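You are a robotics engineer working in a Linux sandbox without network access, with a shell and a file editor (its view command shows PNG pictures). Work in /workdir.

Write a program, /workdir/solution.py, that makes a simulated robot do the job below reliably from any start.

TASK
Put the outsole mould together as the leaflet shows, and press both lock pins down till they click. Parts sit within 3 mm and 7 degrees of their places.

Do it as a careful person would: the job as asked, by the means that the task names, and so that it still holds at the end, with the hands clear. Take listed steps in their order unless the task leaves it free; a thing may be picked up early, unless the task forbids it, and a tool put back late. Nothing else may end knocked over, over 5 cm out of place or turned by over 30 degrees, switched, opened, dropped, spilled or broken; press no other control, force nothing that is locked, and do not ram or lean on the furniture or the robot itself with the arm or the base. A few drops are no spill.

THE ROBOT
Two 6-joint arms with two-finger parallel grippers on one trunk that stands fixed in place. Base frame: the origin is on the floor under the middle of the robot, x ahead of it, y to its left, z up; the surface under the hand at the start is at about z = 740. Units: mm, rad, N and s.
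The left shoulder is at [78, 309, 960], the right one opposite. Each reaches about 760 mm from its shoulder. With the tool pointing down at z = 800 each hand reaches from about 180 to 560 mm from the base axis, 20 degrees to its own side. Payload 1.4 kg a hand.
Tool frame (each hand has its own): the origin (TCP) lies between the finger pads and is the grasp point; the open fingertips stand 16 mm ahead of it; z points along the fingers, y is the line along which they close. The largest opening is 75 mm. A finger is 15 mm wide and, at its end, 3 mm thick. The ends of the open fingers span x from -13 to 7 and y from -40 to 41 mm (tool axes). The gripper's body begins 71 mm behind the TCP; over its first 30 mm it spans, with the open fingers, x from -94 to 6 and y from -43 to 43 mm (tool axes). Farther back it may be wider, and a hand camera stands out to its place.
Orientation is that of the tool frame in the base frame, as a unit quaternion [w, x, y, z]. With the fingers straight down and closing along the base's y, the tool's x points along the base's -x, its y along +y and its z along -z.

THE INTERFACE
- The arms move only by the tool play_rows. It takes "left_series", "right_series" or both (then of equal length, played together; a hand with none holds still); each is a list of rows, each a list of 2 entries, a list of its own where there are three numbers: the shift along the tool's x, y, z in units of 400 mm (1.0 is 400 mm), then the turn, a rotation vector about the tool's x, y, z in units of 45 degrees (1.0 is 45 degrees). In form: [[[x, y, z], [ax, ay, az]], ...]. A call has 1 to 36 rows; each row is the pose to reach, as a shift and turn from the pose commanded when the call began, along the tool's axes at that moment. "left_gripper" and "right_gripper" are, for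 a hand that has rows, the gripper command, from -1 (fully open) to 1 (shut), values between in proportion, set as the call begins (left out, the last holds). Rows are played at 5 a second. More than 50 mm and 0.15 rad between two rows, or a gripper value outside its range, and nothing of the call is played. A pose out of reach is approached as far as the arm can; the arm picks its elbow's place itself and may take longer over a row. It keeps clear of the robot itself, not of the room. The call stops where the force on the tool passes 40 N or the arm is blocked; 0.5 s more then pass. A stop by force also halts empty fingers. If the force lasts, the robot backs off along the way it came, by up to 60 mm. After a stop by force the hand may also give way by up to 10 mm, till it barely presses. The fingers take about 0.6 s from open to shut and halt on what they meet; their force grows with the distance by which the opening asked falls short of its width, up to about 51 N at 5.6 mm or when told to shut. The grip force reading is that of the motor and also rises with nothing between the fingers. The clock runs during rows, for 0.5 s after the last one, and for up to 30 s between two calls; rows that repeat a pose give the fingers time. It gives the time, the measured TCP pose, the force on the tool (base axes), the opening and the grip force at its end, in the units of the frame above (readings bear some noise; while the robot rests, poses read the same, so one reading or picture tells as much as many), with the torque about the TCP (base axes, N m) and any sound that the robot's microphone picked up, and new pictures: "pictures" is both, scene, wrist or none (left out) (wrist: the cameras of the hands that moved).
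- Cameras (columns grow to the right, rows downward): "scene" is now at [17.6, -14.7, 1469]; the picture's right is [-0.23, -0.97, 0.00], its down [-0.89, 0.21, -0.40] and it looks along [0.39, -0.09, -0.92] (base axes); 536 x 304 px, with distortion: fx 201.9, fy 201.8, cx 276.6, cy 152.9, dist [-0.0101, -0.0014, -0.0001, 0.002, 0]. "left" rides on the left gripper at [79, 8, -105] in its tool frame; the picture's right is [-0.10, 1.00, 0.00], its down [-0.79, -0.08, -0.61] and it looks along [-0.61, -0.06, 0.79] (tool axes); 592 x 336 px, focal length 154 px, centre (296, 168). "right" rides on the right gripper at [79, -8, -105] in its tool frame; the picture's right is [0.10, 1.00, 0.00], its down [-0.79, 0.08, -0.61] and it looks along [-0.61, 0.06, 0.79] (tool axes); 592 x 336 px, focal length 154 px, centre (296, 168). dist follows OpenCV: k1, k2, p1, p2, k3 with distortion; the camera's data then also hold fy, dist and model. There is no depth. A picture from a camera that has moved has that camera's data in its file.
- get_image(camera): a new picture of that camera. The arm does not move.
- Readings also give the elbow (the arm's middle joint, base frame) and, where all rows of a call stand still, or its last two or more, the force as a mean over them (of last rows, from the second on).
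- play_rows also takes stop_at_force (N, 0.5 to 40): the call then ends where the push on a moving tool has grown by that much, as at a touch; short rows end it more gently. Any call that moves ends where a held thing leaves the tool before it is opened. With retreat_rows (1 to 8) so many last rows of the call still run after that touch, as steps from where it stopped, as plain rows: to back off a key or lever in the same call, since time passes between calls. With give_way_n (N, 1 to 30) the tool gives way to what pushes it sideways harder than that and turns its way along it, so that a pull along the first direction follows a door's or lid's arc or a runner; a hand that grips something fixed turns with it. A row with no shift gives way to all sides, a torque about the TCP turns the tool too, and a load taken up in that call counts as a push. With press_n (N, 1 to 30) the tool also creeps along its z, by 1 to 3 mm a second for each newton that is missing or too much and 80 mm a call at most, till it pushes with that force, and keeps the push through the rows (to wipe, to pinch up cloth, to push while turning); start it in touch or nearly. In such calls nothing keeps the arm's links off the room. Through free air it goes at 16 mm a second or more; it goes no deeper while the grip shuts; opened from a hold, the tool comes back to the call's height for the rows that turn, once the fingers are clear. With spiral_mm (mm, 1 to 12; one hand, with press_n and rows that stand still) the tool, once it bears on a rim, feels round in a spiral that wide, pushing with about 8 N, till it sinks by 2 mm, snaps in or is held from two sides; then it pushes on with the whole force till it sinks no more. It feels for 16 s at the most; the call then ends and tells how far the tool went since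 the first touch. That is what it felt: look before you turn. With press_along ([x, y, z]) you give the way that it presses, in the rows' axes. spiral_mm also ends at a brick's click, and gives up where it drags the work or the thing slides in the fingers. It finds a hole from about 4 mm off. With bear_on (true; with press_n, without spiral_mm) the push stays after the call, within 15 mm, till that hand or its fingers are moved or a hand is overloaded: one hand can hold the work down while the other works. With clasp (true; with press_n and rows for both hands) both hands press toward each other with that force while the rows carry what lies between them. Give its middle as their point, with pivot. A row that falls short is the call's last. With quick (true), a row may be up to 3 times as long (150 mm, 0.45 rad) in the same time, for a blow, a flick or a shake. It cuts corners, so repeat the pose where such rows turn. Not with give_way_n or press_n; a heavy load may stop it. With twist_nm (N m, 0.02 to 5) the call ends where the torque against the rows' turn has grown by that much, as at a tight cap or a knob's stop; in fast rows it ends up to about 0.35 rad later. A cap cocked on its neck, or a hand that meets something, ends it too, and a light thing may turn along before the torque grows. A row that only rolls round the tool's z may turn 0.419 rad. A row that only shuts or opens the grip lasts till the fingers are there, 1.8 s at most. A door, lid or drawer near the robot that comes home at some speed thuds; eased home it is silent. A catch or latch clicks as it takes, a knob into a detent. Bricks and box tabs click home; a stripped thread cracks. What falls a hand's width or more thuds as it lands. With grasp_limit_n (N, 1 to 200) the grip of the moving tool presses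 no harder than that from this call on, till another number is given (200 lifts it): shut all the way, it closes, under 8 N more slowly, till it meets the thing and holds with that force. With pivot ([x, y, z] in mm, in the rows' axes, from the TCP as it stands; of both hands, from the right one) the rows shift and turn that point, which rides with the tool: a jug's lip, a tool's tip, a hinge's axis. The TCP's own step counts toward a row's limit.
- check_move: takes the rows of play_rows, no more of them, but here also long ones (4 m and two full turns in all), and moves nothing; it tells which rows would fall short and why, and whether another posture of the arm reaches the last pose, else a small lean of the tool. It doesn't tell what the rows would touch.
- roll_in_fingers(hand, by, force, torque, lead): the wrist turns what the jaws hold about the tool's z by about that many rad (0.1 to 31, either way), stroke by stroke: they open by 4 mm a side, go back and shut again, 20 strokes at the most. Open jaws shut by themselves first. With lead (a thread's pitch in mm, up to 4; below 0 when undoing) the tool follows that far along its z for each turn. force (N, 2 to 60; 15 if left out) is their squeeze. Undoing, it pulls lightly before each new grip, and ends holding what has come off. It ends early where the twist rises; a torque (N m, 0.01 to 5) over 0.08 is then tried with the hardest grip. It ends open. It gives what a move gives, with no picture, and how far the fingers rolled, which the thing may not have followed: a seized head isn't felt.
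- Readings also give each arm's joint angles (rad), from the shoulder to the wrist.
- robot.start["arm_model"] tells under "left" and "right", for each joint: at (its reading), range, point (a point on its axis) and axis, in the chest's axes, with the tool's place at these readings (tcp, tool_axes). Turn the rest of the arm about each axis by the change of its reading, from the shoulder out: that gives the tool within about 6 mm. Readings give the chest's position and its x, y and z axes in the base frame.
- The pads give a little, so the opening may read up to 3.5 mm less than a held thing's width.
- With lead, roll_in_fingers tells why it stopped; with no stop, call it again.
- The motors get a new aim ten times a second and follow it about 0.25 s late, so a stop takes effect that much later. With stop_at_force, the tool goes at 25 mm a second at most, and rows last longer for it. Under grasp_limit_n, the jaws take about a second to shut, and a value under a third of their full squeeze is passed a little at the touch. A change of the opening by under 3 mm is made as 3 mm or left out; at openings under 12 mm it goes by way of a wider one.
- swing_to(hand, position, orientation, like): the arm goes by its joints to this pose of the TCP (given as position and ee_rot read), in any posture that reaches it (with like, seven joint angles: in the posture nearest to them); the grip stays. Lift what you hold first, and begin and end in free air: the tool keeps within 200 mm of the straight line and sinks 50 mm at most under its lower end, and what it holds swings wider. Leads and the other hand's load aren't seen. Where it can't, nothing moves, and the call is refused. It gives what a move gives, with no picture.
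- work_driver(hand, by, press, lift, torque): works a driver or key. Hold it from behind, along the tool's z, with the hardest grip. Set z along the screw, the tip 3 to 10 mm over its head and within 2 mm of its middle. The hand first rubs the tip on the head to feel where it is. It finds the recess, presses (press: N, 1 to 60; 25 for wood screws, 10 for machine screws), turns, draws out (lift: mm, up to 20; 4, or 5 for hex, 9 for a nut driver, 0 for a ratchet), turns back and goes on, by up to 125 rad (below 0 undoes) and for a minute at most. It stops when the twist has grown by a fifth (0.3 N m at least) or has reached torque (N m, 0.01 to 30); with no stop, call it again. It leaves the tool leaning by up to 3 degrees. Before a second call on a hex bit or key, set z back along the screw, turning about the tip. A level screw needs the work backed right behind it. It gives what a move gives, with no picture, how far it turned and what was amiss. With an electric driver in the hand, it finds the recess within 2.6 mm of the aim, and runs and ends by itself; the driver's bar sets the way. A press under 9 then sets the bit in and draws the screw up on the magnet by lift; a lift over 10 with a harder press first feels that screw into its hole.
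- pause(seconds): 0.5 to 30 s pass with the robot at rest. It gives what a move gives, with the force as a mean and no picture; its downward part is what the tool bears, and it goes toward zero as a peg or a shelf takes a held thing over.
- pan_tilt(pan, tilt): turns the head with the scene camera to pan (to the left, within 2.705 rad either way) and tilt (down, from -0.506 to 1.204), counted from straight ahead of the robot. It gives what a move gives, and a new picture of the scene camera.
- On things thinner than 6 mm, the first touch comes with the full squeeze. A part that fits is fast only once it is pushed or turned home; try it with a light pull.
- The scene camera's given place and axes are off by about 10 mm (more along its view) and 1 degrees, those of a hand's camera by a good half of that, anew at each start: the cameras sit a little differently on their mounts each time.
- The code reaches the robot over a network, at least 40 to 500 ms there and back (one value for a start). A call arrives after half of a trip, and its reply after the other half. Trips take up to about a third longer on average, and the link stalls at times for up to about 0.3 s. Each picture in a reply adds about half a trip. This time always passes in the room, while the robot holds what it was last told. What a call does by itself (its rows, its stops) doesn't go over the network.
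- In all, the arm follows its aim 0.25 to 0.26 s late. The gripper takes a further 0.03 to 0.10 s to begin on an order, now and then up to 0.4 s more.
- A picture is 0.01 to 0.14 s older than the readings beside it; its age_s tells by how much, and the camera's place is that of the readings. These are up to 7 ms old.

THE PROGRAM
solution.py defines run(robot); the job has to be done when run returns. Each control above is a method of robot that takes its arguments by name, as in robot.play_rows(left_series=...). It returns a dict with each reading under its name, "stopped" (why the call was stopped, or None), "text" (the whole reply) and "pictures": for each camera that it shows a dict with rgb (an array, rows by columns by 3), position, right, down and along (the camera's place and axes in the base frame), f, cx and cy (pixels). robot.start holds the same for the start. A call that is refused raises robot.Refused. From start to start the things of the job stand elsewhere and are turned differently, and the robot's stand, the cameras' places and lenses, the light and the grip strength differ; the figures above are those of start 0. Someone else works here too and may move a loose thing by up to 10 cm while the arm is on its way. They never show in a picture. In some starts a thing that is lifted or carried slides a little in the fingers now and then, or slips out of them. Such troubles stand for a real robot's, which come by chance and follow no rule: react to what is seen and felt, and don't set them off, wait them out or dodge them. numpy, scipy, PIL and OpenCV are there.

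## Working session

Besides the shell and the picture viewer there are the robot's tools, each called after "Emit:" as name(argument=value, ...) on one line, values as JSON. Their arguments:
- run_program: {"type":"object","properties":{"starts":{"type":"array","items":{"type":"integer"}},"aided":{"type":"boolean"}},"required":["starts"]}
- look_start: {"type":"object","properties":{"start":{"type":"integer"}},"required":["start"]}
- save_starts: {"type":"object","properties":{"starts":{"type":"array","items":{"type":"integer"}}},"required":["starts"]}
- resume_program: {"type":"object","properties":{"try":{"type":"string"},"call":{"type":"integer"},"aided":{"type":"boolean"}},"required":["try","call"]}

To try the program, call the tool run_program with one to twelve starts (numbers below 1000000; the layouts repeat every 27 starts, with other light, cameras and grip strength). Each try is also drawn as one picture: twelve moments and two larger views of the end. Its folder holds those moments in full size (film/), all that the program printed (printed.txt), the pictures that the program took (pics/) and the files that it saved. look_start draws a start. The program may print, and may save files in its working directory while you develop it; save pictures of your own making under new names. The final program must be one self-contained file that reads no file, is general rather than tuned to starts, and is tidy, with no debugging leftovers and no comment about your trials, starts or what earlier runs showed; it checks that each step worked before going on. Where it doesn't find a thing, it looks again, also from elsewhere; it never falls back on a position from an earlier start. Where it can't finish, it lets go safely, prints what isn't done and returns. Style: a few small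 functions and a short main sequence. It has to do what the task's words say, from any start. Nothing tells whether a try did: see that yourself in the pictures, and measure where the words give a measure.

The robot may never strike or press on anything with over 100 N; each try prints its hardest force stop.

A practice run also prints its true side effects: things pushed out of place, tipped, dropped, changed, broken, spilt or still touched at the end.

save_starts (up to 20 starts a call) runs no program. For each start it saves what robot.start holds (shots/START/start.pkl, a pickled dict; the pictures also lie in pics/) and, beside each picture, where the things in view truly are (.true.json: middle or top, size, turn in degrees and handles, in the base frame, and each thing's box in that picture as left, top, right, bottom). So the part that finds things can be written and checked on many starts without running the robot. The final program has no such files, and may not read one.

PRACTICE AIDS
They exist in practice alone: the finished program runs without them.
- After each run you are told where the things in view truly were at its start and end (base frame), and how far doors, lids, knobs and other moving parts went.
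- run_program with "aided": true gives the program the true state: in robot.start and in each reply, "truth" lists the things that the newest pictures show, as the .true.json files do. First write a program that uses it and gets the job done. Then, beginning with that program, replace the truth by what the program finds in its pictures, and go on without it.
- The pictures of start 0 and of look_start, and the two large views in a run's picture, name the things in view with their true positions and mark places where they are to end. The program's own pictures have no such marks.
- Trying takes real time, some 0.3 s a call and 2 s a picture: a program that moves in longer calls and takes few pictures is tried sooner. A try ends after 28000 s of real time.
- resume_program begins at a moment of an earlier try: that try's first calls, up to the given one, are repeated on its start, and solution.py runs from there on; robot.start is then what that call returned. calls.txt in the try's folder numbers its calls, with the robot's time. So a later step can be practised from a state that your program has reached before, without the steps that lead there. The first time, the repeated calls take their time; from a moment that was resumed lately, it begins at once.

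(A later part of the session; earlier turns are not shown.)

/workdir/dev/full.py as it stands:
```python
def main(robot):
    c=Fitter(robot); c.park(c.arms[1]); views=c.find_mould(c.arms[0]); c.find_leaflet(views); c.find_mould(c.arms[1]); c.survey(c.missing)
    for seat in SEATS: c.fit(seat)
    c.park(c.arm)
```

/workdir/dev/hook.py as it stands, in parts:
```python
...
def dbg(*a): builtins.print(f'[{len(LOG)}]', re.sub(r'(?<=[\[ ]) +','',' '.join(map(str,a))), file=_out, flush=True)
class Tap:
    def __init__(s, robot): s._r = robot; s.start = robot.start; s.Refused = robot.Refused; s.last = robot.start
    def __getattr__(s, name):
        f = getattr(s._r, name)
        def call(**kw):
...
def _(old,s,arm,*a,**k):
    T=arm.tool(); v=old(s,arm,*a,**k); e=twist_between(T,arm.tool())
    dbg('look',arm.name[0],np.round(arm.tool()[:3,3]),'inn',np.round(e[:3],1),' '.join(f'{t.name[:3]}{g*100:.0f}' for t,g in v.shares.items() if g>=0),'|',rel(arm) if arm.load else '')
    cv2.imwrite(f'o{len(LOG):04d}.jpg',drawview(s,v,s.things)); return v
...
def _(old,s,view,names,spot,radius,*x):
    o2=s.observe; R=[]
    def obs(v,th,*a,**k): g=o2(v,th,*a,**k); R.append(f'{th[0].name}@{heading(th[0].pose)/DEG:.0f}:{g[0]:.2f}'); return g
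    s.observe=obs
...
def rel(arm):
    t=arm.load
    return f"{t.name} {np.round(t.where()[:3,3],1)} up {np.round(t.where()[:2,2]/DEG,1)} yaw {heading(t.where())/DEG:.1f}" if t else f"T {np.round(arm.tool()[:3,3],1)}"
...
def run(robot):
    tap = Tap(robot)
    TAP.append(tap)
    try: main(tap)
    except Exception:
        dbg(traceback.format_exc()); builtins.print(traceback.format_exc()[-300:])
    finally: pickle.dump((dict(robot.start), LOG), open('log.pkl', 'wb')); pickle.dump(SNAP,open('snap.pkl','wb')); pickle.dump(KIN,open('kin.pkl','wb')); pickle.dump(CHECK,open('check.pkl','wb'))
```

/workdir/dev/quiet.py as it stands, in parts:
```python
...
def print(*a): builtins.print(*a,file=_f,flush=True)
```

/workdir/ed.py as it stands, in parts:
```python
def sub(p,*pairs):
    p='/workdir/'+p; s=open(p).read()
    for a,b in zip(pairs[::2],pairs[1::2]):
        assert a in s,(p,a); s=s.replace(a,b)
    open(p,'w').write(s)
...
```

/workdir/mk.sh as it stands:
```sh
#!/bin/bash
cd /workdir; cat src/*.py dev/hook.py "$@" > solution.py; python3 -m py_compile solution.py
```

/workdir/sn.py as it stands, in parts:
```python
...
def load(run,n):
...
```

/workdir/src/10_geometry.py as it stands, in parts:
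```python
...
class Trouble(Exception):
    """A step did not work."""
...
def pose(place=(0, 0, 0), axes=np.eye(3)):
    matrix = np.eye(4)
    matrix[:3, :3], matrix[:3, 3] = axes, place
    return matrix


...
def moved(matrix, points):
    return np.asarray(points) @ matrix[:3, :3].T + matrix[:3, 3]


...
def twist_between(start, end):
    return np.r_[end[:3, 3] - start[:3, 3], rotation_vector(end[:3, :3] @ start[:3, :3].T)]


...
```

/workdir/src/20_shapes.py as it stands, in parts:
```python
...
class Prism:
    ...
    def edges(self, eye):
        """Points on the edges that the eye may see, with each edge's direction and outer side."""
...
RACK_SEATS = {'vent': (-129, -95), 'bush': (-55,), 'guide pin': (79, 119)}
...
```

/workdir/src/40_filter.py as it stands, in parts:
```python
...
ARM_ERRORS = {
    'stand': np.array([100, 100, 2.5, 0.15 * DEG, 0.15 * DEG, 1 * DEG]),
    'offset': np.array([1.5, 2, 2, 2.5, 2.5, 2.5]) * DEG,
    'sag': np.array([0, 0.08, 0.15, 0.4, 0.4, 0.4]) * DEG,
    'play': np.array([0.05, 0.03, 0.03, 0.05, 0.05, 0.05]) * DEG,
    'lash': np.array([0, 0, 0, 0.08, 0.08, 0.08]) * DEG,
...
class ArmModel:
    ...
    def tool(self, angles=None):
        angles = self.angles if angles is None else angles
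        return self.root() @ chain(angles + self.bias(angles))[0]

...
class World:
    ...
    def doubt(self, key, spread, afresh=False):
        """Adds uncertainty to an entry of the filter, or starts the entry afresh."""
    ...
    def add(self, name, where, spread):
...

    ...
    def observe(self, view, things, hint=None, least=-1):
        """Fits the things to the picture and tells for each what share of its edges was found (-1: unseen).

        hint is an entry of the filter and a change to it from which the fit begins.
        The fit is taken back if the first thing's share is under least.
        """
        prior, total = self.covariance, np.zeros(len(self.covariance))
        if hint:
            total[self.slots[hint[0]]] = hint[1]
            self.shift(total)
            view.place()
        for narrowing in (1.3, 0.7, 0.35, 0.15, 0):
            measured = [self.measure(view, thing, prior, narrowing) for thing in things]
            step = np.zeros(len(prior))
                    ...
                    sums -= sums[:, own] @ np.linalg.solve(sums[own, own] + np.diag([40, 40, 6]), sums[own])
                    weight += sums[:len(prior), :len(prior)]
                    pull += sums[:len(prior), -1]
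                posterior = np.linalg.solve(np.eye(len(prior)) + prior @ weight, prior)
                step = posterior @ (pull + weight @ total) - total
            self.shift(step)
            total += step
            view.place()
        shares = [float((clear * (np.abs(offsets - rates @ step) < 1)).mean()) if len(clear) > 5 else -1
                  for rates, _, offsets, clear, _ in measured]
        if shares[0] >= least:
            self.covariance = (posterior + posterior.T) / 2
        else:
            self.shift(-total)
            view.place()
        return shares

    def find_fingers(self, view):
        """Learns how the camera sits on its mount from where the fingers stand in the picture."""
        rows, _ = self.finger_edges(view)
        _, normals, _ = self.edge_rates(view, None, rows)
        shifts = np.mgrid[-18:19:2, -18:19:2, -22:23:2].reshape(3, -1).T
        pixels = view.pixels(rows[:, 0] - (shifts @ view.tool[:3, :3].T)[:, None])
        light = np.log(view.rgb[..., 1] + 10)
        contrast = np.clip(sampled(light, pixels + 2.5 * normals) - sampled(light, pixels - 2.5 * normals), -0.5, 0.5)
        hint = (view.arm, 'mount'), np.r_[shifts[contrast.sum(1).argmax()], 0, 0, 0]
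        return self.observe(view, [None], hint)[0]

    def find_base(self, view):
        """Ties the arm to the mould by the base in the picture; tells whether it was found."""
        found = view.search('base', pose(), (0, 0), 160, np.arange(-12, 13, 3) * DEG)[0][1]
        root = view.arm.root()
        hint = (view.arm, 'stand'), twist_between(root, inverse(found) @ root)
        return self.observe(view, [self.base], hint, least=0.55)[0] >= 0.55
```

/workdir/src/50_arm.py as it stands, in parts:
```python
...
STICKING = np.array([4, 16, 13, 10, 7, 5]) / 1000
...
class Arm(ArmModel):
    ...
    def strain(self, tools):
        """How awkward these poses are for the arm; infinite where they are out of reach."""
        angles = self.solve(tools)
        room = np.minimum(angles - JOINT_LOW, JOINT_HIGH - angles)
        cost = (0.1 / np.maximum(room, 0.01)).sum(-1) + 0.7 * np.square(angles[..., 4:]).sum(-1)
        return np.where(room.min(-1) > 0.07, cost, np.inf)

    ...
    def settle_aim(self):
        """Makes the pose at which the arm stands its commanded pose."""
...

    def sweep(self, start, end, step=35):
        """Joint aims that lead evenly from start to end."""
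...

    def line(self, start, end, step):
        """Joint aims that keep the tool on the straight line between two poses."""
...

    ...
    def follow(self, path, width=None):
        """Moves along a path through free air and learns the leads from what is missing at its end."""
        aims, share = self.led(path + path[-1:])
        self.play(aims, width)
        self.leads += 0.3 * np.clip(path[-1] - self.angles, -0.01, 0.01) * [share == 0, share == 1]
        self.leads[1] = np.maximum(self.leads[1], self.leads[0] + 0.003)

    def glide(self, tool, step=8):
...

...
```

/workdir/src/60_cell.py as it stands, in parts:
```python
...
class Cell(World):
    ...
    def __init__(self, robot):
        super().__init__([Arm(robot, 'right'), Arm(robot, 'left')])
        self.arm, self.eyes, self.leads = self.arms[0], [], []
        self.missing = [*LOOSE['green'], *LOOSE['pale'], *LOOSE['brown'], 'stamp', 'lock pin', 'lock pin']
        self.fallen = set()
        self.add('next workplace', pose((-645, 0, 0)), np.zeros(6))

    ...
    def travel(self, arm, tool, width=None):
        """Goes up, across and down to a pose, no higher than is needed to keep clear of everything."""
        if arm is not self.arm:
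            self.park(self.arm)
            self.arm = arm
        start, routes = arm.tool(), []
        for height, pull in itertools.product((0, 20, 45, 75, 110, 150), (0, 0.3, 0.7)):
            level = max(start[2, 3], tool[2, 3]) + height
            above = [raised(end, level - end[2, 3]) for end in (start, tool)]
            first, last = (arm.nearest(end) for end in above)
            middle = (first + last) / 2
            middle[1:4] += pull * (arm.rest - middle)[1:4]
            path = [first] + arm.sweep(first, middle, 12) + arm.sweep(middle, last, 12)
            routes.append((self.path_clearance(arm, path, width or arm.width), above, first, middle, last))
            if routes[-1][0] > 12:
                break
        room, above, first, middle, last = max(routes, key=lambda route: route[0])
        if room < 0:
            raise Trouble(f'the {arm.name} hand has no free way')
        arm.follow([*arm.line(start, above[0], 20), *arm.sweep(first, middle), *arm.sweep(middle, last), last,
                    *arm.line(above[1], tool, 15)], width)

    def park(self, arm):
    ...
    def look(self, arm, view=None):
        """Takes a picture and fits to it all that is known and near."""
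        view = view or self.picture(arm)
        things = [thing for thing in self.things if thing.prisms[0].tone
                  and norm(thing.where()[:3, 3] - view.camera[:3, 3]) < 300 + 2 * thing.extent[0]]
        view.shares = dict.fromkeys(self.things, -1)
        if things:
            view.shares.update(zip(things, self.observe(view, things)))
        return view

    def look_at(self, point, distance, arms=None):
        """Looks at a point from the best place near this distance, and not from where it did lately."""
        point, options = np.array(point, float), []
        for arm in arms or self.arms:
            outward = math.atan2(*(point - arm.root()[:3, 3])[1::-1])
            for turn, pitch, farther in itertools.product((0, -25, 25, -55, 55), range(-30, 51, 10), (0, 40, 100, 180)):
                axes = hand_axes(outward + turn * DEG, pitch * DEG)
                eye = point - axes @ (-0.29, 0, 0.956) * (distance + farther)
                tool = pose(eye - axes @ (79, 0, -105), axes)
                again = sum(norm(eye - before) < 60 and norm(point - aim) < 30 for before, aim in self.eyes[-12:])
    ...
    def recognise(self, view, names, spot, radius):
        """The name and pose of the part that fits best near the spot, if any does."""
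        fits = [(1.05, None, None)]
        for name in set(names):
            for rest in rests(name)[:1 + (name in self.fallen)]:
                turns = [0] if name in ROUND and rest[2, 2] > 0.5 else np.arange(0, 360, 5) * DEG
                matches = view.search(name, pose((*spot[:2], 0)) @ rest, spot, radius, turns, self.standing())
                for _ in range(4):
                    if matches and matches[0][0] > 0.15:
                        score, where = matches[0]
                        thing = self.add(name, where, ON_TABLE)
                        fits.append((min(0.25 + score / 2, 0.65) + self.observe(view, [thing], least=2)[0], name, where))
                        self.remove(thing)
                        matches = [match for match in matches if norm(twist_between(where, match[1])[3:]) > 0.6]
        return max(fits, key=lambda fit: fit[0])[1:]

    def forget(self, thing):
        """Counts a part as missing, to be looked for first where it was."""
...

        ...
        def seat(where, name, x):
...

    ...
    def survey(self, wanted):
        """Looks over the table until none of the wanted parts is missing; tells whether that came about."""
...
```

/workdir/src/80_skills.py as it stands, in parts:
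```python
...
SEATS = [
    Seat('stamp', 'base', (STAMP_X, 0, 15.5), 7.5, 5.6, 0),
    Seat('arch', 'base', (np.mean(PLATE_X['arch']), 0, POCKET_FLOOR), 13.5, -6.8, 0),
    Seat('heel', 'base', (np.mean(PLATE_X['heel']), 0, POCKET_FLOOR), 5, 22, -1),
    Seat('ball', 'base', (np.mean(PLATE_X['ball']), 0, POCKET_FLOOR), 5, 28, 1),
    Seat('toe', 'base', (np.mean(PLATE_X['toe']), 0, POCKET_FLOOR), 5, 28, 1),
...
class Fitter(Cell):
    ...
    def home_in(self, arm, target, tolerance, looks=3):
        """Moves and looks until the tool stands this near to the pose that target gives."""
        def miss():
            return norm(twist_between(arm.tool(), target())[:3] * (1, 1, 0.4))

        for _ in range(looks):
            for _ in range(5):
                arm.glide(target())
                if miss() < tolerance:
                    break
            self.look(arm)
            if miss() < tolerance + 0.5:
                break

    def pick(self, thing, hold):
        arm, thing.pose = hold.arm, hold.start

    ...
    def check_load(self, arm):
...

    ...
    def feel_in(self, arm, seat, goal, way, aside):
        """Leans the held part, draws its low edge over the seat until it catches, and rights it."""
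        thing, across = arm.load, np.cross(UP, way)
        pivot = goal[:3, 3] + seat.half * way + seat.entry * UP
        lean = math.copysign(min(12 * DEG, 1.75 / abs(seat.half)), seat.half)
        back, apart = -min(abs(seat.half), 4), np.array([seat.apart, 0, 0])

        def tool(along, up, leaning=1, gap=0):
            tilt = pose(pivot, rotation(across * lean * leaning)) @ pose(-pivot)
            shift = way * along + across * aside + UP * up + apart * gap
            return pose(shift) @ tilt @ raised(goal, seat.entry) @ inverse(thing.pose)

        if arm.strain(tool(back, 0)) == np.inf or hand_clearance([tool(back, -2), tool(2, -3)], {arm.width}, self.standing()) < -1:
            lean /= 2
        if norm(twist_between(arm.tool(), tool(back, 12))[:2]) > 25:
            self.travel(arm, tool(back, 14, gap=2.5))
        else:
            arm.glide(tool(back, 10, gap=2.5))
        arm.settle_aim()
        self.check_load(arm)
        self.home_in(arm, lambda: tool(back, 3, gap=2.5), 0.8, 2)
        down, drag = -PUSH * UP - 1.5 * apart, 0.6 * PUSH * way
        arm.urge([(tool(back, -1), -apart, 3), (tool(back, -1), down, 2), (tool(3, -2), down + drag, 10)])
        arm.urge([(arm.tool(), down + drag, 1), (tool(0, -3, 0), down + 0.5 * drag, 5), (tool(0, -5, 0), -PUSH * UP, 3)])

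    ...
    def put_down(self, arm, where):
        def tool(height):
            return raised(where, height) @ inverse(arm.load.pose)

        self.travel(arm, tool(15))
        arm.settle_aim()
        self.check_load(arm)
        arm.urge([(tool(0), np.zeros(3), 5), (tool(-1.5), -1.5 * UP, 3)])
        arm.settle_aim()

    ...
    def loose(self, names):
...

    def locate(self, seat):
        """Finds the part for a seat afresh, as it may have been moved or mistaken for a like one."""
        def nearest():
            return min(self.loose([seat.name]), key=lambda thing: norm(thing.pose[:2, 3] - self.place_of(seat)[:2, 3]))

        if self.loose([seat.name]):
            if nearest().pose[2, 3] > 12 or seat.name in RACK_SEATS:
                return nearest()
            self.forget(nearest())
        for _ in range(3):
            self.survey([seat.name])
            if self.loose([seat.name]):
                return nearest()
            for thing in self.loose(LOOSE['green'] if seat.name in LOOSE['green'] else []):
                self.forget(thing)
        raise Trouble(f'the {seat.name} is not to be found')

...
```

```bash
cd /workdir && python3 - <<'E'
from ed import *
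sub('src/50_arm.py','''        cost = (0.1 / np.maximum(room, 0.01)).sum(-1) + 0.7 * np.square(angles[..., 4:]).sum(-1)
''','''        stretch = np.maximum(-0.3 - angles[..., 2], 0) / 0.25
        cost = (0.1 / np.maximum(room, 0.01)).sum(-1) + 0.7 * np.square(angles[..., 4:]).sum(-1) + stretch ** 2
''','''        self.leads += 0.3 * np.clip(path[-1] - self.angles, -0.01, 0.01) * [share == 0, share == 1]
        self.leads[1] = np.maximum(self.leads[1], self.leads[0] + 0.003)
''','''        missing = path[-1] - self.angles
        if np.abs(missing).max() < 0.025:
            self.leads += 0.3 * np.clip(missing, -0.01, 0.01) * [share == 0, share == 1]
            self.leads = np.clip(self.leads, np.outer((-2, 0.1), STICKING), np.outer((-0.1, 2), STICKING))
''')
sub('src/60_cell.py','''            if routes[-1][0] > 12:
                break
''','''            if routes[-1][0] > 22:
                break
''','''        room, above, first, middle, last = max(routes, key=lambda route: route[0])
''','''        room, above, first, middle, last = max(routes, key=lambda route: route[0] - route[1][0][2, 3] / 50)
''','''        arm.follow([*arm.line(start, above[0], 20), *arm.sweep(first, middle), *arm.sweep(middle, last), last,
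                    *arm.line(above[1], tool, 15)], width)
''','''        arm.follow([*arm.line(start, above[0], 20), first, *arm.sweep(first, middle), *arm.sweep(middle, last), last,
                    last, *arm.line(above[1], tool, 12)], width)
''','''        if things:
            view.shares.update(zip(things, self.observe(view, things)))
        return view
''','''        if things:
            shares, kept = self.observe(view, things, least=0.62)
            if not kept:
                self.doubt((arm, 'wobble'), 3 * ARM_ERRORS['wobble'])
                shares, _ = self.observe(view, things)
            view.shares.update(zip(things, shares))
        for thing, share in view.shares.items():
            if share > 0.5:
                self.suspects.discard(thing)
            elif 0 <= share < 0.15:
                self.suspects.add(thing)
        return view
''','''        self.fallen = set()
''','''        self.fallen, self.suspects = set(), set()
''',"self.observe(view, [thing], least=2)[0], name","self.observe(view, [thing], least=2)[0][0], name")
sub('src/40_filter.py','''        shares = [float((clear * (np.abs(offsets - rates @ step) < 1)).mean()) if len(clear) > 5 else -1
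                  for rates, _, offsets, clear, _ in measured]
        if shares[0] >= least:
''','''        found = [clear * (np.abs(offsets - rates @ step) < 1) for rates, _, offsets, clear, _ in measured]
        kept = sum(map(sum, found)) >= least * sum(map(len, found))
        if kept:
''','''        return shares

    def find_fingers''','''        return [edges.mean() if len(edges) > 8 else -1 for edges in found], kept

    def find_fingers''','''        """Fits the things to the picture and tells for each what share of its edges was found (-1: unseen).

        hint is an entry of the filter and a change to it from which the fit begins.
        The fit is taken back if the first thing's share is under least.
''','''        """Fits the things to the picture; gives the share of each one's edges that was found (-1: unseen).

        hint is an entry of the filter and a change to it from which the fit begins. The fit is taken
        back if the share of all edges is under least, and the second result tells whether it was kept.
''',"return self.observe(view, [None], hint)[0]","return self.observe(view, [None], hint)[0][0]","least=0.55)[0] >= 0.55","least=0.55)[0][0] >= 0.55")
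sub('src/40_filter.py',"kept = sum(map(sum, found)) >= least * sum(map(len, found))","kept = sum(map(sum, found)) > least * sum(map(len, found))")
sub('dev/hook.py',"{g[0]:.2f}","{g[0][0]:.2f}","    T=arm.tool(); v=old(s,arm,*a,**k); e=twist_between(T,arm.tool())","    E={k:x.copy() for k,x in arm.errors.items()}; v=old(s,arm,*a,**k); E,arm.errors=arm.errors,E; T=arm.tool(); arm.errors=E; e=twist_between(T,arm.tool())",
"'|',rel(arm) if arm.load else '')","f'q3 {arm.angles[2]:.1f} |',rel(arm) if arm.load else '')",
"dbg(traceback.format_exc()); builtins.print(traceback.format_exc()[-300:])","dbg(traceback.format_exc()[-700:]); builtins.print(traceback.format_exc()[-150:])")
sub('src/80_skills.py','''                if miss() < tolerance:
                    break
            self.look(arm)
''','''                if miss() < tolerance or miss() > 9:
                    break
            self.look(arm)
''','''            if miss() < tolerance + 0.5:
                break
''','''            if miss() < tolerance + 0.5:
                break
        if miss() > 6:
            raise Trouble(f'something is in the way of the {arm.name} hand')
''','''            self.travel(arm, tool(back, 14, gap=2.5))
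        else:
            arm.glide(tool(back, 10, gap=2.5))
        arm.settle_aim()
        self.check_load(arm)
''','''            self.travel(arm, tool(back, 28, gap=2.5))
            self.check_load(arm)
        arm.glide(tool(back, 11, gap=2.5))
        arm.settle_aim()
        self.check_load(arm)
''',"self.travel(arm, tool(15))","self.travel(arm, tool(20))",
'''        if self.loose([seat.name]):
            if nearest().pose[2, 3] > 12 or seat.name in RACK_SEATS:
                return nearest()
            self.forget(nearest())
        for _ in range(3):
''','''        doubtful = self.suspects | ({nearest()} if self.loose([seat.name]) else set())
        for thing in self.loose(set(self.kinds) - {'rack'}):
            if thing in doubtful and moved(thing.pose, thing.corners)[:, 2].min() < 5:
                self.forget(thing)
        self.survey(self.missing)
        for _ in range(3):
''',"self.loose(set(self.kinds) - {'rack'})","self.loose([seat.name for seat in SEATS])")
E
./mk.sh dev/full.py
```

```text
(no output)
```

Emit:
run_program(starts=[12,1], aided=true)

```text
start 12: the program ran to its end; ended at 292 s after 124 calls; force stops 0; side effects: md arch is still touched; picture: runs/023_start12/film.png
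truly, at the start (base frame, mm): heel tread plate middle [645.0, -183.0, 752.0], turned 101.0 degrees; arch tread plate middle [553.0, -162.0, 747.0], turned -21.0 degrees; ball tread plate middle [642.0, 41.0, 747.0], turned 75.0 degrees; toe tread plate middle [473.0, -168.0, 747.0], turned -172.0 degrees; size stamp middle [570.0, -261.0, 750.0], turned -20.0 degrees; heel filler middle [630.0, -289.0, 745.0], turned -98.0 degrees; mould frame middle [443.0, 57.0, 751.0], turned 95.0 degrees; mould lid middle [536.0, 306.0, 755.0], turned -11.0 degrees; guide pin middle [617.0, 435.0, 782.0], turned -90.0 degrees; air vent middle [403.0, 435.0, 776.0], turned -90.0 degrees; guide pin middle [577.0, 435.0, 782.0], turned -90.0 degrees; air vent middle [369.0, 435.0, 776.0], turned -90.0 degrees; pouring bush middle [443.0, 435.0, 779.0], turned -90.0 degrees; lock pin middle [340.0, 123.0, 750.0], turned -110.0 degrees; lock pin middle [350.0, 277.0, 750.0], turned 102.0 degrees; yellow sandal middle [427.0, 695.0, 760.0], turned -5.0 degrees
truly, at the end (base frame, mm): heel tread plate middle [645.0, -183.0, 752.0], turned 101.0 degrees; arch tread plate middle [525.0, 126.0, 785.0], turned -89.0 degrees; ball tread plate middle [642.0, 41.0, 747.0], turned 75.0 degrees; toe tread plate middle [473.0, -168.0, 747.0], turned -172.0 degrees; heel filler middle [630.0, -289.0, 745.0], turned -98.0 degrees; mould frame middle [443.0, 57.0, 751.0], turned 95.0 degrees; mould lid middle [536.0, 306.0, 755.0], turned -11.0 degrees; guide pin middle [617.0, 435.0, 782.0], turned -90.0 degrees; guide pin middle [577.0, 435.0, 782.0], turned -90.0 degrees; pouring bush middle [443.0, 435.0, 779.0], turned -90.0 degrees; lock pin middle [340.0, 123.0, 750.0], turned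 -110.0 degrees; lock pin middle [350.0, 277.0, 750.0], turned 102.0 degrees; mould leaflet middle [803.0, 155.0, 873.0], turned -91.0 degrees
truly, parts that move: shoe box lid flap turns from 90 (shut) to 0 (open) degrees: 0 at the start, 0 to 0 on the way, 0 at the end
ne 1314, in home_in
    raise Trouble(f'something is in the way of the {arm.name} hand')
<run_path>.Trouble: something is in the way of the left hand

start 1: the program ran to its end; ended at 622 s after 341 calls; force stops 0; side effects: md filler is still touched; picture: runs/023_start1/film.png
truly, at the start (base frame, mm): heel tread plate middle [483.0, -522.0, 752.0], turned -163.0 degrees; arch tread plate middle [670.0, -346.0, 747.0], turned 153.0 degrees; ball tread plate middle [452.0, -317.0, 747.0], turned -70.0 degrees; toe tread plate middle [579.0, -387.0, 747.0], turned -141.0 degrees; heel filler middle [497.0, -438.0, 745.0], turned -67.0 degrees; mould frame middle [438.0, -57.0, 751.0], turned -97.0 degrees; mould lid middle [502.0, 147.0, 755.0], turned 0.0 degrees; guide pin middle [617.0, 235.0, 782.0], turned -90.0 degrees; air vent middle [403.0, 235.0, 776.0], turned -90.0 degrees; guide pin middle [577.0, 235.0, 782.0], turned -90.0 degrees; air vent middle [369.0, 235.0, 776.0], turned -90.0 degrees; pouring bush middle [443.0, 235.0, 779.0], turned -90.0 degrees; lock pin middle [342.0, 310.0, 750.0], turned 171.0 degrees; lock pin middle [418.0, 282.0, 750.0], turned -134.0 degrees
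truly, at the end (base frame, mm): heel tread plate middle [547.0, -40.0, 775.0], turned -90.0 degrees; arch tread plate middle [548.0, -81.0, 770.0], turned -90.0 degrees; ball tread plate middle [547.0, -116.0, 770.0], turned -90.0 degrees; toe tread plate middle [546.0, -149.0, 770.0], turned -90.0 degrees; size stamp middle [548.0, -80.0, 766.0], turned -124.0 degrees; heel filler middle [547.0, -39.0, 805.0], turned -25.0 degrees; mould frame middle [438.0, -57.0, 751.0], turned -97.0 degrees; mould lid middle [502.0, 147.0, 755.0], turned 0.0 degrees; guide pin middle [617.0, 235.0, 782.0], turned -90.0 degrees; air vent middle [403.0, 235.0, 776.0], turned -90.0 degrees; guide pin middle [577.0, 235.0, 782.0], turned -90.0 degrees; air vent middle [369.0, 235.0, 776.0], turned -90.0 degrees; pouring bush middle [443.0, 235.0, 779.0], turned -90.0 degrees; lock pin middle [342.0, 310.0, 750.0], turned 171.0 degrees; lock pin middle [418.0, 282.0, 750.0], turned -134.0 degrees; mould leaflet middle [808.0, -54.0, 873.0], turned -103.0 degrees
truly, parts that move: shoe box right lid wing turns from 90 (shut) to 0 (open) degrees: 0 at the start, 0 to 0 on the way, 0 at the end; shoe box lid flap turns from 90 (shut) to 0 (open) degrees: 0 at the start, 0 to 0 on the way, 0 at the end; shoe box right back ear turns from 90 (shut) to 0 (open) degrees: 0 at the start, 0 to 0 on the way, 0 at the end; shoe box lid turns from 90 (shut) to 0 (open) degrees: 0 at the start, 0 to 0 on the way, 0 at the end
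^^^^^^^
  File "solution.py", line 1409, in insert
    raise Trouble(f'the {seat.name} does not go in')
<run_path>.Trouble: the filler does not go in
```

```bash
cd /workdir && cat > lg.sh <<'E'
#!/bin/bash
# lg.sh run from to [pattern to drop]
awk -v a=$2 -v b=$3 -F'[][]' '$2>=a && $2<=b' /workdir/runs/$1/out.txt | grep -vE "${4:-glide err}" | sed -E 's/ leads \[.*//; s/ (lid|rac|fra|ven|bus|gui|loc)[0-9]+\b/&/g' | cut -c1-${W:-190}
E
chmod +x lg.sh; ./lg.sh 023_start12 84 124 XXX | tail -42; echo; grep -E '==' runs/023_start1/out.txt | cut -c1-200
```

```text
[84] look r [277. 4. 55.] inn [0.4 -0.8 0.5] bas81 fra86 toe91 hee98 fil83 arc80 q3 -0.5 | 
[85]  glide err [0.5 -1.1 -1.9] [-0.2 0. 0.2] F [-0.6 -1.8 0.6] T [277.4 4.5 36.9]
[86] look r [276. 4. 37.] inn [-0.9 -0.1 0.1] bas100 fra83 toe82 hee97 fil86 arc88 q3 -0.5 | 
[87]  glide err [-0.3 0.1 -1.3] [-0.1 0.1 0. ] F [1.1 -2. 2.4] T [276.5 5.7 19.5]
[88] look r [277. 6. 19.] inn [0.6 0.3 -0.1] fra77 toe73 hee97 fil78 arc80 q3 -0.4 | 
[89]  grip 0 moved [0.3 0.3 0. ] w 36.0 T [277.4 6.3 19.5]
[90] look r [277. 6. 19.] inn [-0.2 0.1 -0. ] fra81 toe68 hee95 fil75 arc90 q3 -0.4 | arch [274.7 8.1 0. ] up [-0.7 0.5] yaw 68.3
[91]  glide err [0.4 -2. -1.6] [-0.6 -0.2 -0. ] F [0.4 -0.7 -3. ] arch [275.2 5.9 28.4] up [-0.9 1.1] yaw 68.3
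[92] look r [278. 4. 47.] inn [0.2 0. -1.1] bas93 fra85 toe94 hee100 fil73 arc87 q3 -0.5 | arch [275.6 5.8 27.4] up [-1.8 1.3] yaw 68.0
[95] look r [210. -167. 37.] inn [-0. -0.7 -0. ] bas64 fra80 toe92 arc87 q3 0.4 | arch [212. -165.1 18.7] up [-0. 0.5] yaw -30.9
[96]  urge lag [1.3 -0.6 1.8] [-0.2 0. -0.4] F [1.7 -0.8 6.7] arch [211.3 -165.7 0.3] up [0. 0.2] yaw -30.4
[98]  grip 44.0 moved [0. 0.2 0.3] w 43.9 T [209.6 -167.3 19.8]
[99]  glide err [-1.1 1. 1.7] [0. 0. 0.1] F [1. -0.2 -0.9] T [208.5 -166.3 51.5]
[101] look r [209. -166. 51.] inn [0.4 0.5 0.1] bas66 fra88 toe97 arc86 q3 0.4 | 
[101] == seated False arch [211.1 -165.4 0.8] yaw -29.8 up [1.1 2.4] true err [-1.1 1.1 0.7] yaw -29 tilt 0
[103] look r [191. -137. 60.] inn [-0.4 0.6 -0.5] bas100 lid78 fra96 loc62 toe86 q3 -0.2 | 
[103]  recognise [213. -160.] arch@-30:0.77 heel@155:0.59 arch@150:0.57 -> arch [210.8 -165.2 0. ] yaw -30.0 up [0. 0.] true err [-1.5 1. 0. ] yaw -29 tilt 0
[103] == plan arch [211.5 -164.7 -0. ] yaw -28.4 up [0. 0.] true err [-0.8 1.5 -0. ] yaw -29 tilt 0 | l c4.0 w37 p20/20 y62/90 -> arch [-11. -0. 23.] 0.0s
[107] look l [210. -168. 54.] inn [0.7 0.1 -2.6] bas57 fra69 toe98 arc82 q3 -0.4 | 
[108]  glide err [-0.6 -0. 0.2] [-0. 0.2 0.2] F [0.2 -0. 1.8] T [209.4 -167.6 39.2]
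[109] look l [210. -167. 39.] inn [0.4 0.2 0.1] bas58 fra65 toe99 arc79 q3 -0.4 | 
[110]  glide err [0. 0.4 0.7] [0.1 0.1 0.3] F [0.4 0.1 1.8] T [210.2 -167.1 21.7]
[111] look l [210. -167. 21.] inn [-0.2 -0.2 -0.4] bas62 fra61 toe96 arc73 q3 -0.3 | 
[112]  grip 0 moved [0.1 -0. -0.9] w 36.0 T [210.1 -167.3 20.3]
[113] look l [210. -167. 21.] inn [0.2 0.3 0.2] bas64 fra65 toe92 arc88 q3 -0.3 | arch [212.4 -164.8 0.2] up [0.6 1. ] yaw -30.2
[114]  glide err [-1.4 -0.4 -2.8] [-0.1 0.2 -0.1] F [-0.1 -0.8 -3.2] arch [210.9 -165.2 27.5] up [0.8 1. ] yaw -30.3
[115] look l [209. -168. 47.] inn [0.1 -0.6 -0.9] bas52 fra71 toe97 arc90 q3 -0.4 | arch [210.8 -166.4 26.7] up [1. 2.1] yaw -31.1
[115] == feel arch [0. -1.] 0 goal [-11. -0. 23.]
[117] look l [-27. -28. 52.] inn [-1.7 2.2 3.1] bas85 lid77 rac80 fra80 arc71 q3 -1.1 | arch [-26.7 -32.4 32.7] up [2.4 20.5] yaw 0.0
[118]  glide err [-14.4 -32.2 -14.4] [-8.2 2.7 0.2] F [-1.4 -3.8 -1.2] arch [-26.3 -30.9 34.8] up [2.5 19.8] yaw 0.0
[120] look l [-25. -26. 58.] inn [0.6 0.1 -0.4] bas86 lid78 rac82 fra78 arc80 q3 -1.1 | arch [-25.3 -30.1 39. ] up [2.2 20.1] yaw -0.2
[121]  glide err [-6.8 -28. -4.4] [-6.6 1.8 -0.5] F [0.4 -1.1 -0.9] arch [-18.4 -26.1 36.7] up [1.9 18.2] yaw -0.6
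[122] look l [-17. -24. 56.] inn [1.7 -1.1 -0.4] bas86 lid75 rac78 fra76 arc79 q3 -1.0 | arch [-16.7 -27.3 36.4] up [1.7 18.5] yaw -1.0
[123]  glide err [-4.6 -26.9 -1.1] [-6.3 1.3 -0.6] F [1.7 1.2 0.6] arch [-16. -24.9 40. ] up [1.4 17.9] yaw -0.7
[124] look l [-16. -22. 59.] inn [0.6 -0.6 -0.5] bas85 lid76 rac81 fra77 arc80 q3 -1.0 | arch [-15.3 -25.1 39.6] up [1.2 17.9] yaw -0.9
[124] TROUBLE something is in the way of the left hand
[124] ,*a,**k))

[47] ===== 0 stamp t 138.2
[49] == plan stamp [228.3 27. -0. ] yaw -0.8 up [-0. -0.] true err [-0.7 3. 0.5] yaw -54 tilt 0 | r c3.8 w11 p25/25 y89/120 -> stamp [-11. 0. 15.] 0.0s
[59] == feel stamp [0.9 0.4] 0 goal [-10.8 0. 15.5]
[73] == sunk [-0.1 2.9 -0.3]
[77] == seated True stamp [-11.1 2.7 15.2] yaw 119.8 up [0.7 -0.4] true err [-2.9 4.6 -0.3] yaw -26 tilt 0
[77] ===== done stamp [-10.8 -0. 15.5] yaw 0.0 up [-0. 0.] true err [-2.8 2. -0. ] yaw -26 tilt 0
[77] ===== 1 arch t 186.3
[79] == plan arch [257.8 127.5 -0.1] yaw -118.0 up [-0. -0.] true err [1. 6.8 -0.1] yaw 243 tilt 0 | r c11.1 w43 p45/45 y62/-180 -> arch [-11. -0. 23.] 0.2s
[95] == feel arch [0. -1.] 0 goal [-11. 0. 23.]
[118] == sunk [-3.2 0.1 -0. ]
[122] == seated True arch [-14.4 -0.2 21.3] yaw 0.2 up [1.3 -0.7] true err [-4.2 3.1 -1.6] yaw 0 tilt 0
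[122] ===== done arch [-11. 0. 23.] yaw 0.0 up [-0. 0.] true err [-1. 3.4 -0. ] yaw 0 tilt 0
[122] ===== 2 heel t 258.2
[125] == plan heel [438.7 -64.7 0. ] yaw -72.6 up [0. -0.] true err [4.9 2.3 0. ] yaw -73 tilt 0 | r c5.6 w5 p30/30 y47/120 -> heel [-53. -0. 23.] 0.2s
[138] == feel heel [0. -1.] 0 goal [-52.6 -0. 23. ]
[150] == sunk [-0. 2.3 -1.5]
[154] == seated True heel [-52.6 1.8 20.9] yaw 0.3 up [-0.1 -0.9] true err [-4.6 4.8 -2.1] yaw 0 tilt 0
[154] ===== done heel [-52.6 -0. 23. ] yaw 0.0 up [-0. 0.] true err [-4.6 3.2 -0. ] yaw 0 tilt 0
[154] ===== 3 ball t 313.8
[156] == plan ball [228.5 -96.2 -0. ] yaw 20.4 up [0. -0.] true err [-0.4 1.6 -0. ] yaw 20 tilt 0 | r c8.5 w59 p-15/-15 y15/-5 -> ball [25. 0. 23.] 2.2s
[166] == feel ball [0. -1.] 0 goal [24.9 0. 23. ]
[177] == sunk [0.1 -0.9 0.7]
[181] == seated True ball [24.6 -1.1 23.2] yaw 0.6 up [-0.5 0.3] true err [-2.5 2.7 0.2] yaw 0 tilt 0
[181] ===== done ball [24.9 0. 23. ] yaw 0.0 up [-0. -0.] true err [-2.1 3.8 0. ] yaw 0 tilt 0
[181] ===== 4 toe t 361.4
[183] == plan toe [301.1 34.8 0. ] yaw -51.1 up [0. 0.] true err [1.4 5.3 0. ] yaw -51 tilt 0 | r c10.4 w57 p30/30 y124/175 -> toe [59. 0. 23.] 1.3s
[196] == feel toe [0. -1.] 0 goal [58.7 0. 23. ]
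[209] == sunk [-2.7 -0.1 2.8]
[210] == feel toe [0. 1.] 0 goal [58.7 0. 23. ]
[226] == sunk [-3.6 -0.4 2.3]
[230] == seated True toe [55.7 0.3 25.2] yaw -0.0 up [0.2 0.6] true err [-4.3 3.5 2.3] yaw -1 tilt 0
[230] ===== done toe [58.7 0. 23. ] yaw 0.0 up [-0. -0.] true err [-1.3 3.2 0. ] yaw -1 tilt 0
[230] ===== 5 filler t 442.6
[232] == plan filler [350.7 -49. -0. ] yaw -0.3 up [0. 0.] true err [0.7 4. -0. ] yaw 23 tilt 0 | r c4.8 w24 p30/30 y75/120 -> filler [-52. -0. 37.] 0.0s
[242] == feel filler [0.9 0.5] 0 goal [-51.6 -0.5 36.9]
[262] == sunk [-0.4 2.2 8.2]
[263] == feel filler [-0.9 -0.5] 0 goal [-51.8 -0.5 36.9]
[283] == sunk [-9.9 -2. 8.1]
[284] == feel filler [0.5 -0.9] 1.5 goal [-51.8 -0.5 36.9]
[295] == sunk [-6.5 -1.4 7.8]
[296] == feel filler [0.9 0.5] 1.5 goal [-51.9 -0.6 36.9]
[307] == sunk [-2.3 3.1 7.6]
[308] == feel filler [-0.9 -0.5] -1.5 goal [-51.9 -0.6 36.9]
[320] == sunk [-4.1 1.4 7.5]
[321] == feel filler [0.5 -0.9] -1.5 goal [-51.9 -0.6 36.9]
[340] == sunk [-2.5 4.6 -0.8]
 CHECK[SEATS.index(seat)]=(len(LOG),state(s)); dbg('=====',SEATS.index(seat),seat.name,'t',TAP[0].last['t']); old(s,seat); dbg('===== done',show(s.fitted[seat]))
```

```bash
cd /workdir && cat > kk.py <<'E'
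import pickle,numpy as np,sys
np.set_printoptions(precision=2,suppress=True,linewidth=200)
run,a,b=sys.argv[1],int(sys.argv[2]),int(sys.argv[3])
K=pickle.load(open(f'/workdir/runs/{run}/kin.pkl','rb'))
st,L=pickle.load(open(f'/workdir/runs/{run}/log.pkl','rb'))
for k in K:
    if a<=k[0]<=b:
        o=L[k[0]-1][2]; extra=[l for l in o['text'].split('\n') if not l.startswith(('t:','left_','right_','chest','head','left joints','right joints'))]
        print(k[0],k[1][0],L[k[0]-1][0][:4],k[2],np.int32((k[3]-k[2])*1000),k[4][:3],k[6],str(extra)[:200] if extra else '')
E
python3 kk.py 023_start12 115 124; ./lg.sh 023_start1 230 341 'glide err' | sed -E 's/ (lid|rac|fra|ven|bus|gui|loc)[0-9]+//g'
```

```text
115 l play [-0.89  0.93 -0.39  0.67  0.07 -0.34] [ -1  14  23 -15   4  -2] [-1.5  0.1 -2.4] 273.9 
116 l play [-0.32  1.36 -1.14  1.36  0.01 -0.32] [ -2 -26   8   6   6  -2] [-1.   0.1  2.1] 280.3 
117 l play [-0.32  1.36 -1.14  1.36  0.01 -0.32] [ -2 -26   8   6   6  -2] [-1.5  1.2  3.3] 281.2 
118 l play [-0.33  1.29 -1.12  1.25  0.03 -0.33] [ 4 19 22 96 -9  3] [-3.8  1.4 -1.2] 283.7 
119 l swin [-0.33  1.31 -1.09  1.34  0.02 -0.33] [  0   9 -34  26   0   2] [-2.6  1.5 -0.9] 284.6 
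120 l play [-0.33  1.31 -1.09  1.34  0.02 -0.33] [  0  10 -36  26   0   2] [ 1.3 -0.3  1.2] 285.4 
121 l play [-0.33  1.25 -1.04  1.17  0.04 -0.33] [ -2  15  16 103 -16   7] [-1.1 -0.4 -0.9] 287.7 
122 l play [-0.33  1.25 -1.04  1.17  0.04 -0.33] [ -2  15  16 103 -16   7] [-0.5  0.5 -1.1] 288.6 
123 l play [-0.33  1.25 -1.05  1.16  0.05 -0.34] [ -7  13  26 107 -24   7] [ 1.2 -1.7  0.6] 290.7 
124 l play [-0.33  1.25 -1.05  1.16  0.05 -0.34] [ -7  13  26 105 -24   7] [ 0.4 -0.6  0.7] 291.6 
[230] look r [51. -1. 80.] inn [0.6 -0.3 -0.2] bas64 sta67 arc75 hee73 bal68 toe70 q3 -0.4 | 
[230] == seated True toe [55.7 0.3 25.2] yaw -0.0 up [0.2 0.6] true err [-4.3 3.5 2.3] yaw -1 tilt 0
[230] ===== done toe [58.7 0. 23. ] yaw 0.0 up [-0. -0.] true err [-1.3 3.2 0. ] yaw -1 tilt 0
[230] ===== 5 filler t 442.6
[232] look r [356. -35. 72.] inn [1. 0.9 0.9] bas82 q3 -0.1 | 
[232]  recognise [350. -50.] filler@0:0.92 -> filler [351.2 -49. 0. ] yaw 0.0 up [0. 0.] true err [1.2 4. 0. ] yaw 23 tilt 0
[232] == plan filler [350.7 -49. -0. ] yaw -0.3 up [0. 0.] true err [0.7 4. -0. ] yaw 23 tilt 0 | r c4.8 w24 p30/30 y75/120 -> filler [-52. -0. 37.] 0.0s
[234] look r [349. -56. 54.] inn [-0.1 -0.2 -0. ] bas82 toe69 fil92 q3 0.3 | 
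[236] look r [349. -56. 37.] inn [0.2 -0.2 0.1] bas85 fil91 q3 0.3 | 
[238] look r [349. -54. 21.] inn [0.1 0. 0.2] bas78 fil77 q3 0.3 | 
[239]  grip 0 moved [0.7 1. 0.4] w 22.4 T [349.9 -53.2 21.5]
[240] look r [350. -53. 21.] inn [-0. -0.3 -0.2] bas80 fil78 q3 0.3 | filler [351.6 -48. 0.2] up [0.4 0.2] yaw 74.4
[242] look r [350. -53. 52.] inn [0.2 -0.1 -0.3] bas86 toe34 fil69 q3 0.3 | filler [352. -46.7 30.8] up [0.5 0.5] yaw 74.4
[242] == feel filler [0.9 0.5] 0 goal [-51.6 -0.5 36.9]
[244] look r [-56. -10. 94.] inn [-1.2 -0.9 -0.8] bas88 sta82 arc53 hee83 bal23 toe71 fil56 q3 -0.3 | filler [-55.7 -2.1 73.6] up [-11.2 -5.3] yaw 120.8
[247] look r [-57. -9. 79.] inn [-0.5 -0.6 -0.5] bas82 sta81 arc53 hee76 bal30 toe80 fil73 q3 -0.3 | filler [-56.7 -1.1 58.1] up [-10.9 -5.5] yaw 120.4
[252] look r [-54. -9. 71.] inn [0.7 0.4 -0.4] bas81 sta69 arc52 hee74 bal27 toe72 fil56 q3 -0.2 | filler [-53.7 -0.9 50.6] up [-10.8 -5.6] yaw 120.0
[256] look r [-55. -10. 73.] inn [-0.6 0.2 1. ] bas83 sta73 arc54 hee87 bal27 toe55 fil66 q3 -0.2 | filler [-54.7 -1.7 51.8] up [-10.4 -5.8] yaw 119.9
[257]  urge lag [-4.6 -2.2 -1.2] [-0.2 -0.1 0.8] F [-2.3 -2.9 6.6] filler [-53.8 -1.3 44.4] up [-10.6 -5.7] yaw 120.9
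[258]  urge lag [-2.7 -1.1 2. ] [-0.4 0.7 0.6] F [0.5 -1.3 6.3] filler [-54.7 -1.7 43.9] up [0.6 0.3] yaw 120.6
[259]  urge lag [-2.3 -1.2 8. ] [-0.4 0.6 0.4] F [0.2 -1.5 8.2] filler [-54.3 -1.8 42.9] up [0.5 0.4] yaw 120.5
[260]  urge lag [-1.8 0.6 3.9] [-0.1 0.6 0. ] F [-0.5 0.1 7.5] filler [-53.6 0.1 43.9] up [0.5 0.1] yaw 120.1
[262] look r [-48. -5. 67.] inn [2.1 0.8 0.2] bas83 sta94 arc68 hee94 bal28 toe64 fil67 q3 -0.2 | filler [-52. 1.8 45.1] up [0.3 0.4] yaw 119.9
[262] == sunk [-0.4 2.2 8.2]
[263] == feel filler [-0.9 -0.5] 0 goal [-51.8 -0.5 36.9]
[266] look r [-44. -2. 84.] inn [-1.8 -0.7 0.3] bas89 sta87 arc61 hee82 bal35 toe55 fil75 q3 -0.2 | filler [-52.4 3.3 63.2] up [10.7 4.7] yaw 120.4
[272] look r [-40. -3. 71.] inn [0.6 -0.1 -0.8] bas87 sta92 arc58 hee90 bal43 toe56 fil72 q3 -0.2 | filler [-48.2 2.2 50.6] up [10.5 5.7] yaw 119.8
[277] look r [-41. -5. 71.] inn [-0.2 -0.4 -0.5] bas85 sta83 arc59 hee86 bal50 toe49 fil71 q3 -0.2 | filler [-49.3 0.5 50. ] up [10.5 5.5] yaw 120.0
[278]  urge lag [3.6 0.3 -2.5] [-0.4 0.1 -0.4] F [1.9 5.2 4.8] filler [-50.8 -1.7 43.1] up [10.5 6. ] yaw 119.6
[279]  urge lag [3.1 -0.8 0.2] [-0.3 -0.5 -0.4] F [2.3 -0.5 6.5] filler [-48.5 -1.4 42. ] up [-0.6 0.3] yaw 119.6
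[280]  urge lag [2.6 -0.6 7.4] [-0.2 -0.4 -0.2] F [2.1 -3. 7.9] filler [-49. -1.1 42.2] up [-0.5 0.2] yaw 119.9
[281]  urge lag [-5.6 -2.1 3.1] [-0.1 0.7 0.5] F [-1.2 -0.7 8.1] filler [-57.7 -2.7 42.3] up [0.6 0.1] yaw 120.6
[283] look r [-57. -10. 66.] inn [-2.6 -1.4 0.2] bas81 sta92 arc67 hee84 bal19 toe61 fil63 q3 -0.2 | filler [-61.7 -2.5 45. ] up [1. -0.3] yaw 120.9
[283] == sunk [-9.9 -2. 8.1]
[284] == feel filler [0.5 -0.9] 1.5 goal [-51.8 -0.5 36.9]
[287] look r [-52. 1. 83.] inn [2.5 2.3 0.6] bas87 sta75 arc62 hee82 bal29 toe70 fil69 q3 -0.8 | filler [-54.2 4.9 60. ] up [-5.4 9.4] yaw 120.2
[289] look r [-50. -1. 75.] inn [-0.6 -0.2 0.2] bas86 sta85 arc61 hee69 bal28 toe71 fil87 q3 -0.8 | filler [-52.9 2.7 51.9] up [-5.5 9.9] yaw 120.2
[290]  urge lag [-0.3 -0.6 -1. ] [-0.1 0.5 0.1] F [-6.1 10.4 2.6] filler [-49.6 -3.1 44.5] up [-5.3 10.6] yaw 120.2
[291]  urge lag [0.3 -1.3 1.5] [-0.5 -0. 0.1] F [1. -2.1 7.2] filler [-50.2 -1.4 43.3] up [-0.1 0.5] yaw 120.1
[292]  urge lag [0.5 -0.6 7.2] [-0.4 0.2 0.1] F [0.4 -0.4 9.5] filler [-51.4 -1.3 42.1] up [0.1 0.4] yaw 120.2
[293]  urge lag [-4.3 -0.8 4.4] [-0.1 0.6 0.2] F [-2.1 1.3 9.3] filler [-56.4 -1.5 43.5] up [0.5 0.1] yaw 120.3
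[295] look r [-53. -9. 66.] inn [-0.8 -0.6 0.2] bas80 sta85 arc66 hee81 bal20 toe66 fil82 q3 -0.2 | filler [-58.3 -1.9 44.7] up [0.6 0.3] yaw 120.4
[295] == sunk [-6.5 -1.4 7.8]
[296] == feel filler [0.9 0.5] 1.5 goal [-51.9 -0.6 36.9]
[299] look r [-55. -9. 83.] inn [1.1 0.4 -0.5] bas85 sta79 arc53 hee74 bal23 toe55 fil64 q3 -0.3 | filler [-55.5 0.6 61.3] up [-10. -6.4] yaw 119.9
[301] look r [-55. -10. 73.] inn [0.6 0.2 -0.1] bas84 sta86 arc56 hee86 bal22 toe69 fil68 q3 -0.3 | filler [-55.3 0. 51. ] up [-10.4 -5.9] yaw 119.9
[302]  urge lag [-3.3 -3.2 -2.4] [-0.3 -0.4 0.7] F [-4.2 -0.1 5.2] filler [-53.3 -1.2 43.1] up [-10.9 -5.5] yaw 120.7
[303]  urge lag [-1.5 -2.3 0.4] [-0.3 0.7 0.6] F [0.2 -3.5 6.8] filler [-54.4 -1.7 42.3] up [0.6 0.3] yaw 120.7
[304]  urge lag [-2.3 -1. 7. ] [-0.3 0.8 0.1] F [-0.2 1.2 10.4] filler [-54.5 -1.7 41.9] up [0.7 0.3] yaw 120.1
[305]  urge lag [-2. 2.2 3.4] [0.2 0.4 0.3] F [-1.6 3.2 8.7] filler [-54. 1.7 42.3] up [0.3 -0.2] yaw 120.3
[307] look r [-49. -5. 67.] inn [0.2 -0.4 -0.3] bas83 sta95 arc65 hee78 bal25 toe62 fil73 q3 -0.3 | filler [-54.2 2.6 44.5] up [0.4 -0.3] yaw 120.1
[307] == sunk [-2.3 3.1 7.6]
[308] == feel filler [-0.9 -0.5] -1.5 goal [-51.9 -0.6 36.9]
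[311] look r [-41. -3. 81.] inn [0.2 0.5 0.4] bas87 sta85 arc65 hee73 bal41 toe57 fil84 q3 -0.3 | filler [-50.3 3. 59.6] up [10.8 5.5] yaw 120.0
[314] look r [-40. -3. 70.] inn [0.7 0.2 -0.1] bas86 sta84 arc57 hee79 bal46 toe52 fil84 q3 -0.3 | filler [-48.7 2.4 48.9] up [10.3 5.7] yaw 120.1
[315]  urge lag [5.2 1. -3.1] [-0.6 -0.3 -0.6] F [2.2 4.7 4.5] filler [-49.8 0.2 42.4] up [10.1 6.1] yaw 119.4
[316]  urge lag [5. 0.4 0.6] [-0.2 -0.5 -0.5] F [1.6 -1.2 6.4] filler [-47.3 1.1 42.4] up [-0.6 0.1] yaw 119.5
[317]  urge lag [3.9 1.7 6.8] [-0.2 -0.4 -0.3] F [1.6 -0.7 9.1] filler [-47.9 1.1 41.7] up [-0.5 0.2] yaw 119.7
[318]  urge lag [0.1 2.5 3.8] [0.3 0.3 -0.2] F [0. 0. 8.1] filler [-51.9 2.1 42.5] up [0.2 -0.3] yaw 119.9
[320] look r [-51. -7. 66.] inn [-4. -1.4 0.6] bas80 sta92 arc65 hee98 bal19 toe67 fil65 q3 -0.3 | filler [-56.1 0.9 44.4] up [0.7 -0.8] yaw 120.4
[320] == sunk [-4.1 1.4 7.5]
[321] == feel filler [0.5 -0.9] -1.5 goal [-51.9 -0.6 36.9]
[324] look r [-52. -2. 79.] inn [0.6 0.1 -0.4] bas87 sta87 arc63 hee86 bal35 toe68 fil75 q3 -1.0 | filler [-53.8 0.9 55.5] up [-5.7 10.1] yaw 120.2
[330] look r [-52. -0. 76.] inn [1.2 0.2 -0.9] bas87 sta95 arc60 hee65 bal30 toe67 fil80 q3 -1.0 | filler [-54.3 2.6 52.7] up [-5.6 10.2] yaw 119.9
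[336] look r [-53. 0. 78.] inn [0. 0.5 1.4] bas87 sta93 arc60 hee70 bal31 toe67 fil79 q3 -1.1 | filler [-55.4 3.3 55.1] up [-5.3 10.1] yaw 120.1
[337]  urge lag [-1.7 2.5 -6.8] [0.7 0.3 0.2] F [-6.1 13.7 0.6] filler [-53.7 -1.1 38.8] up [-5.5 9.7] yaw 120.2
[338]  urge lag [-1.1 3.3 -7.7] [0.6 0.2 -0.2] F [-0.8 0.5 5.5] filler [-54.5 2.3 34.3] up [0.1 -0.7] yaw 119.9
[340] look r [-50. -3. 58.] inn [0.4 0.3 -0.2] bas77 sta69 arc60 hee47 bal30 toe46 fil36 q3 -0.3 | filler [-54.4 4. 36.1] up [0.2 -0.9] yaw 119.7
[340] == sunk [-2.5 4.6 -0.8]
[341] TROUBLE the filler does not go in
[341] bda s,*a,**k:f(old,s,*a,**k))
```

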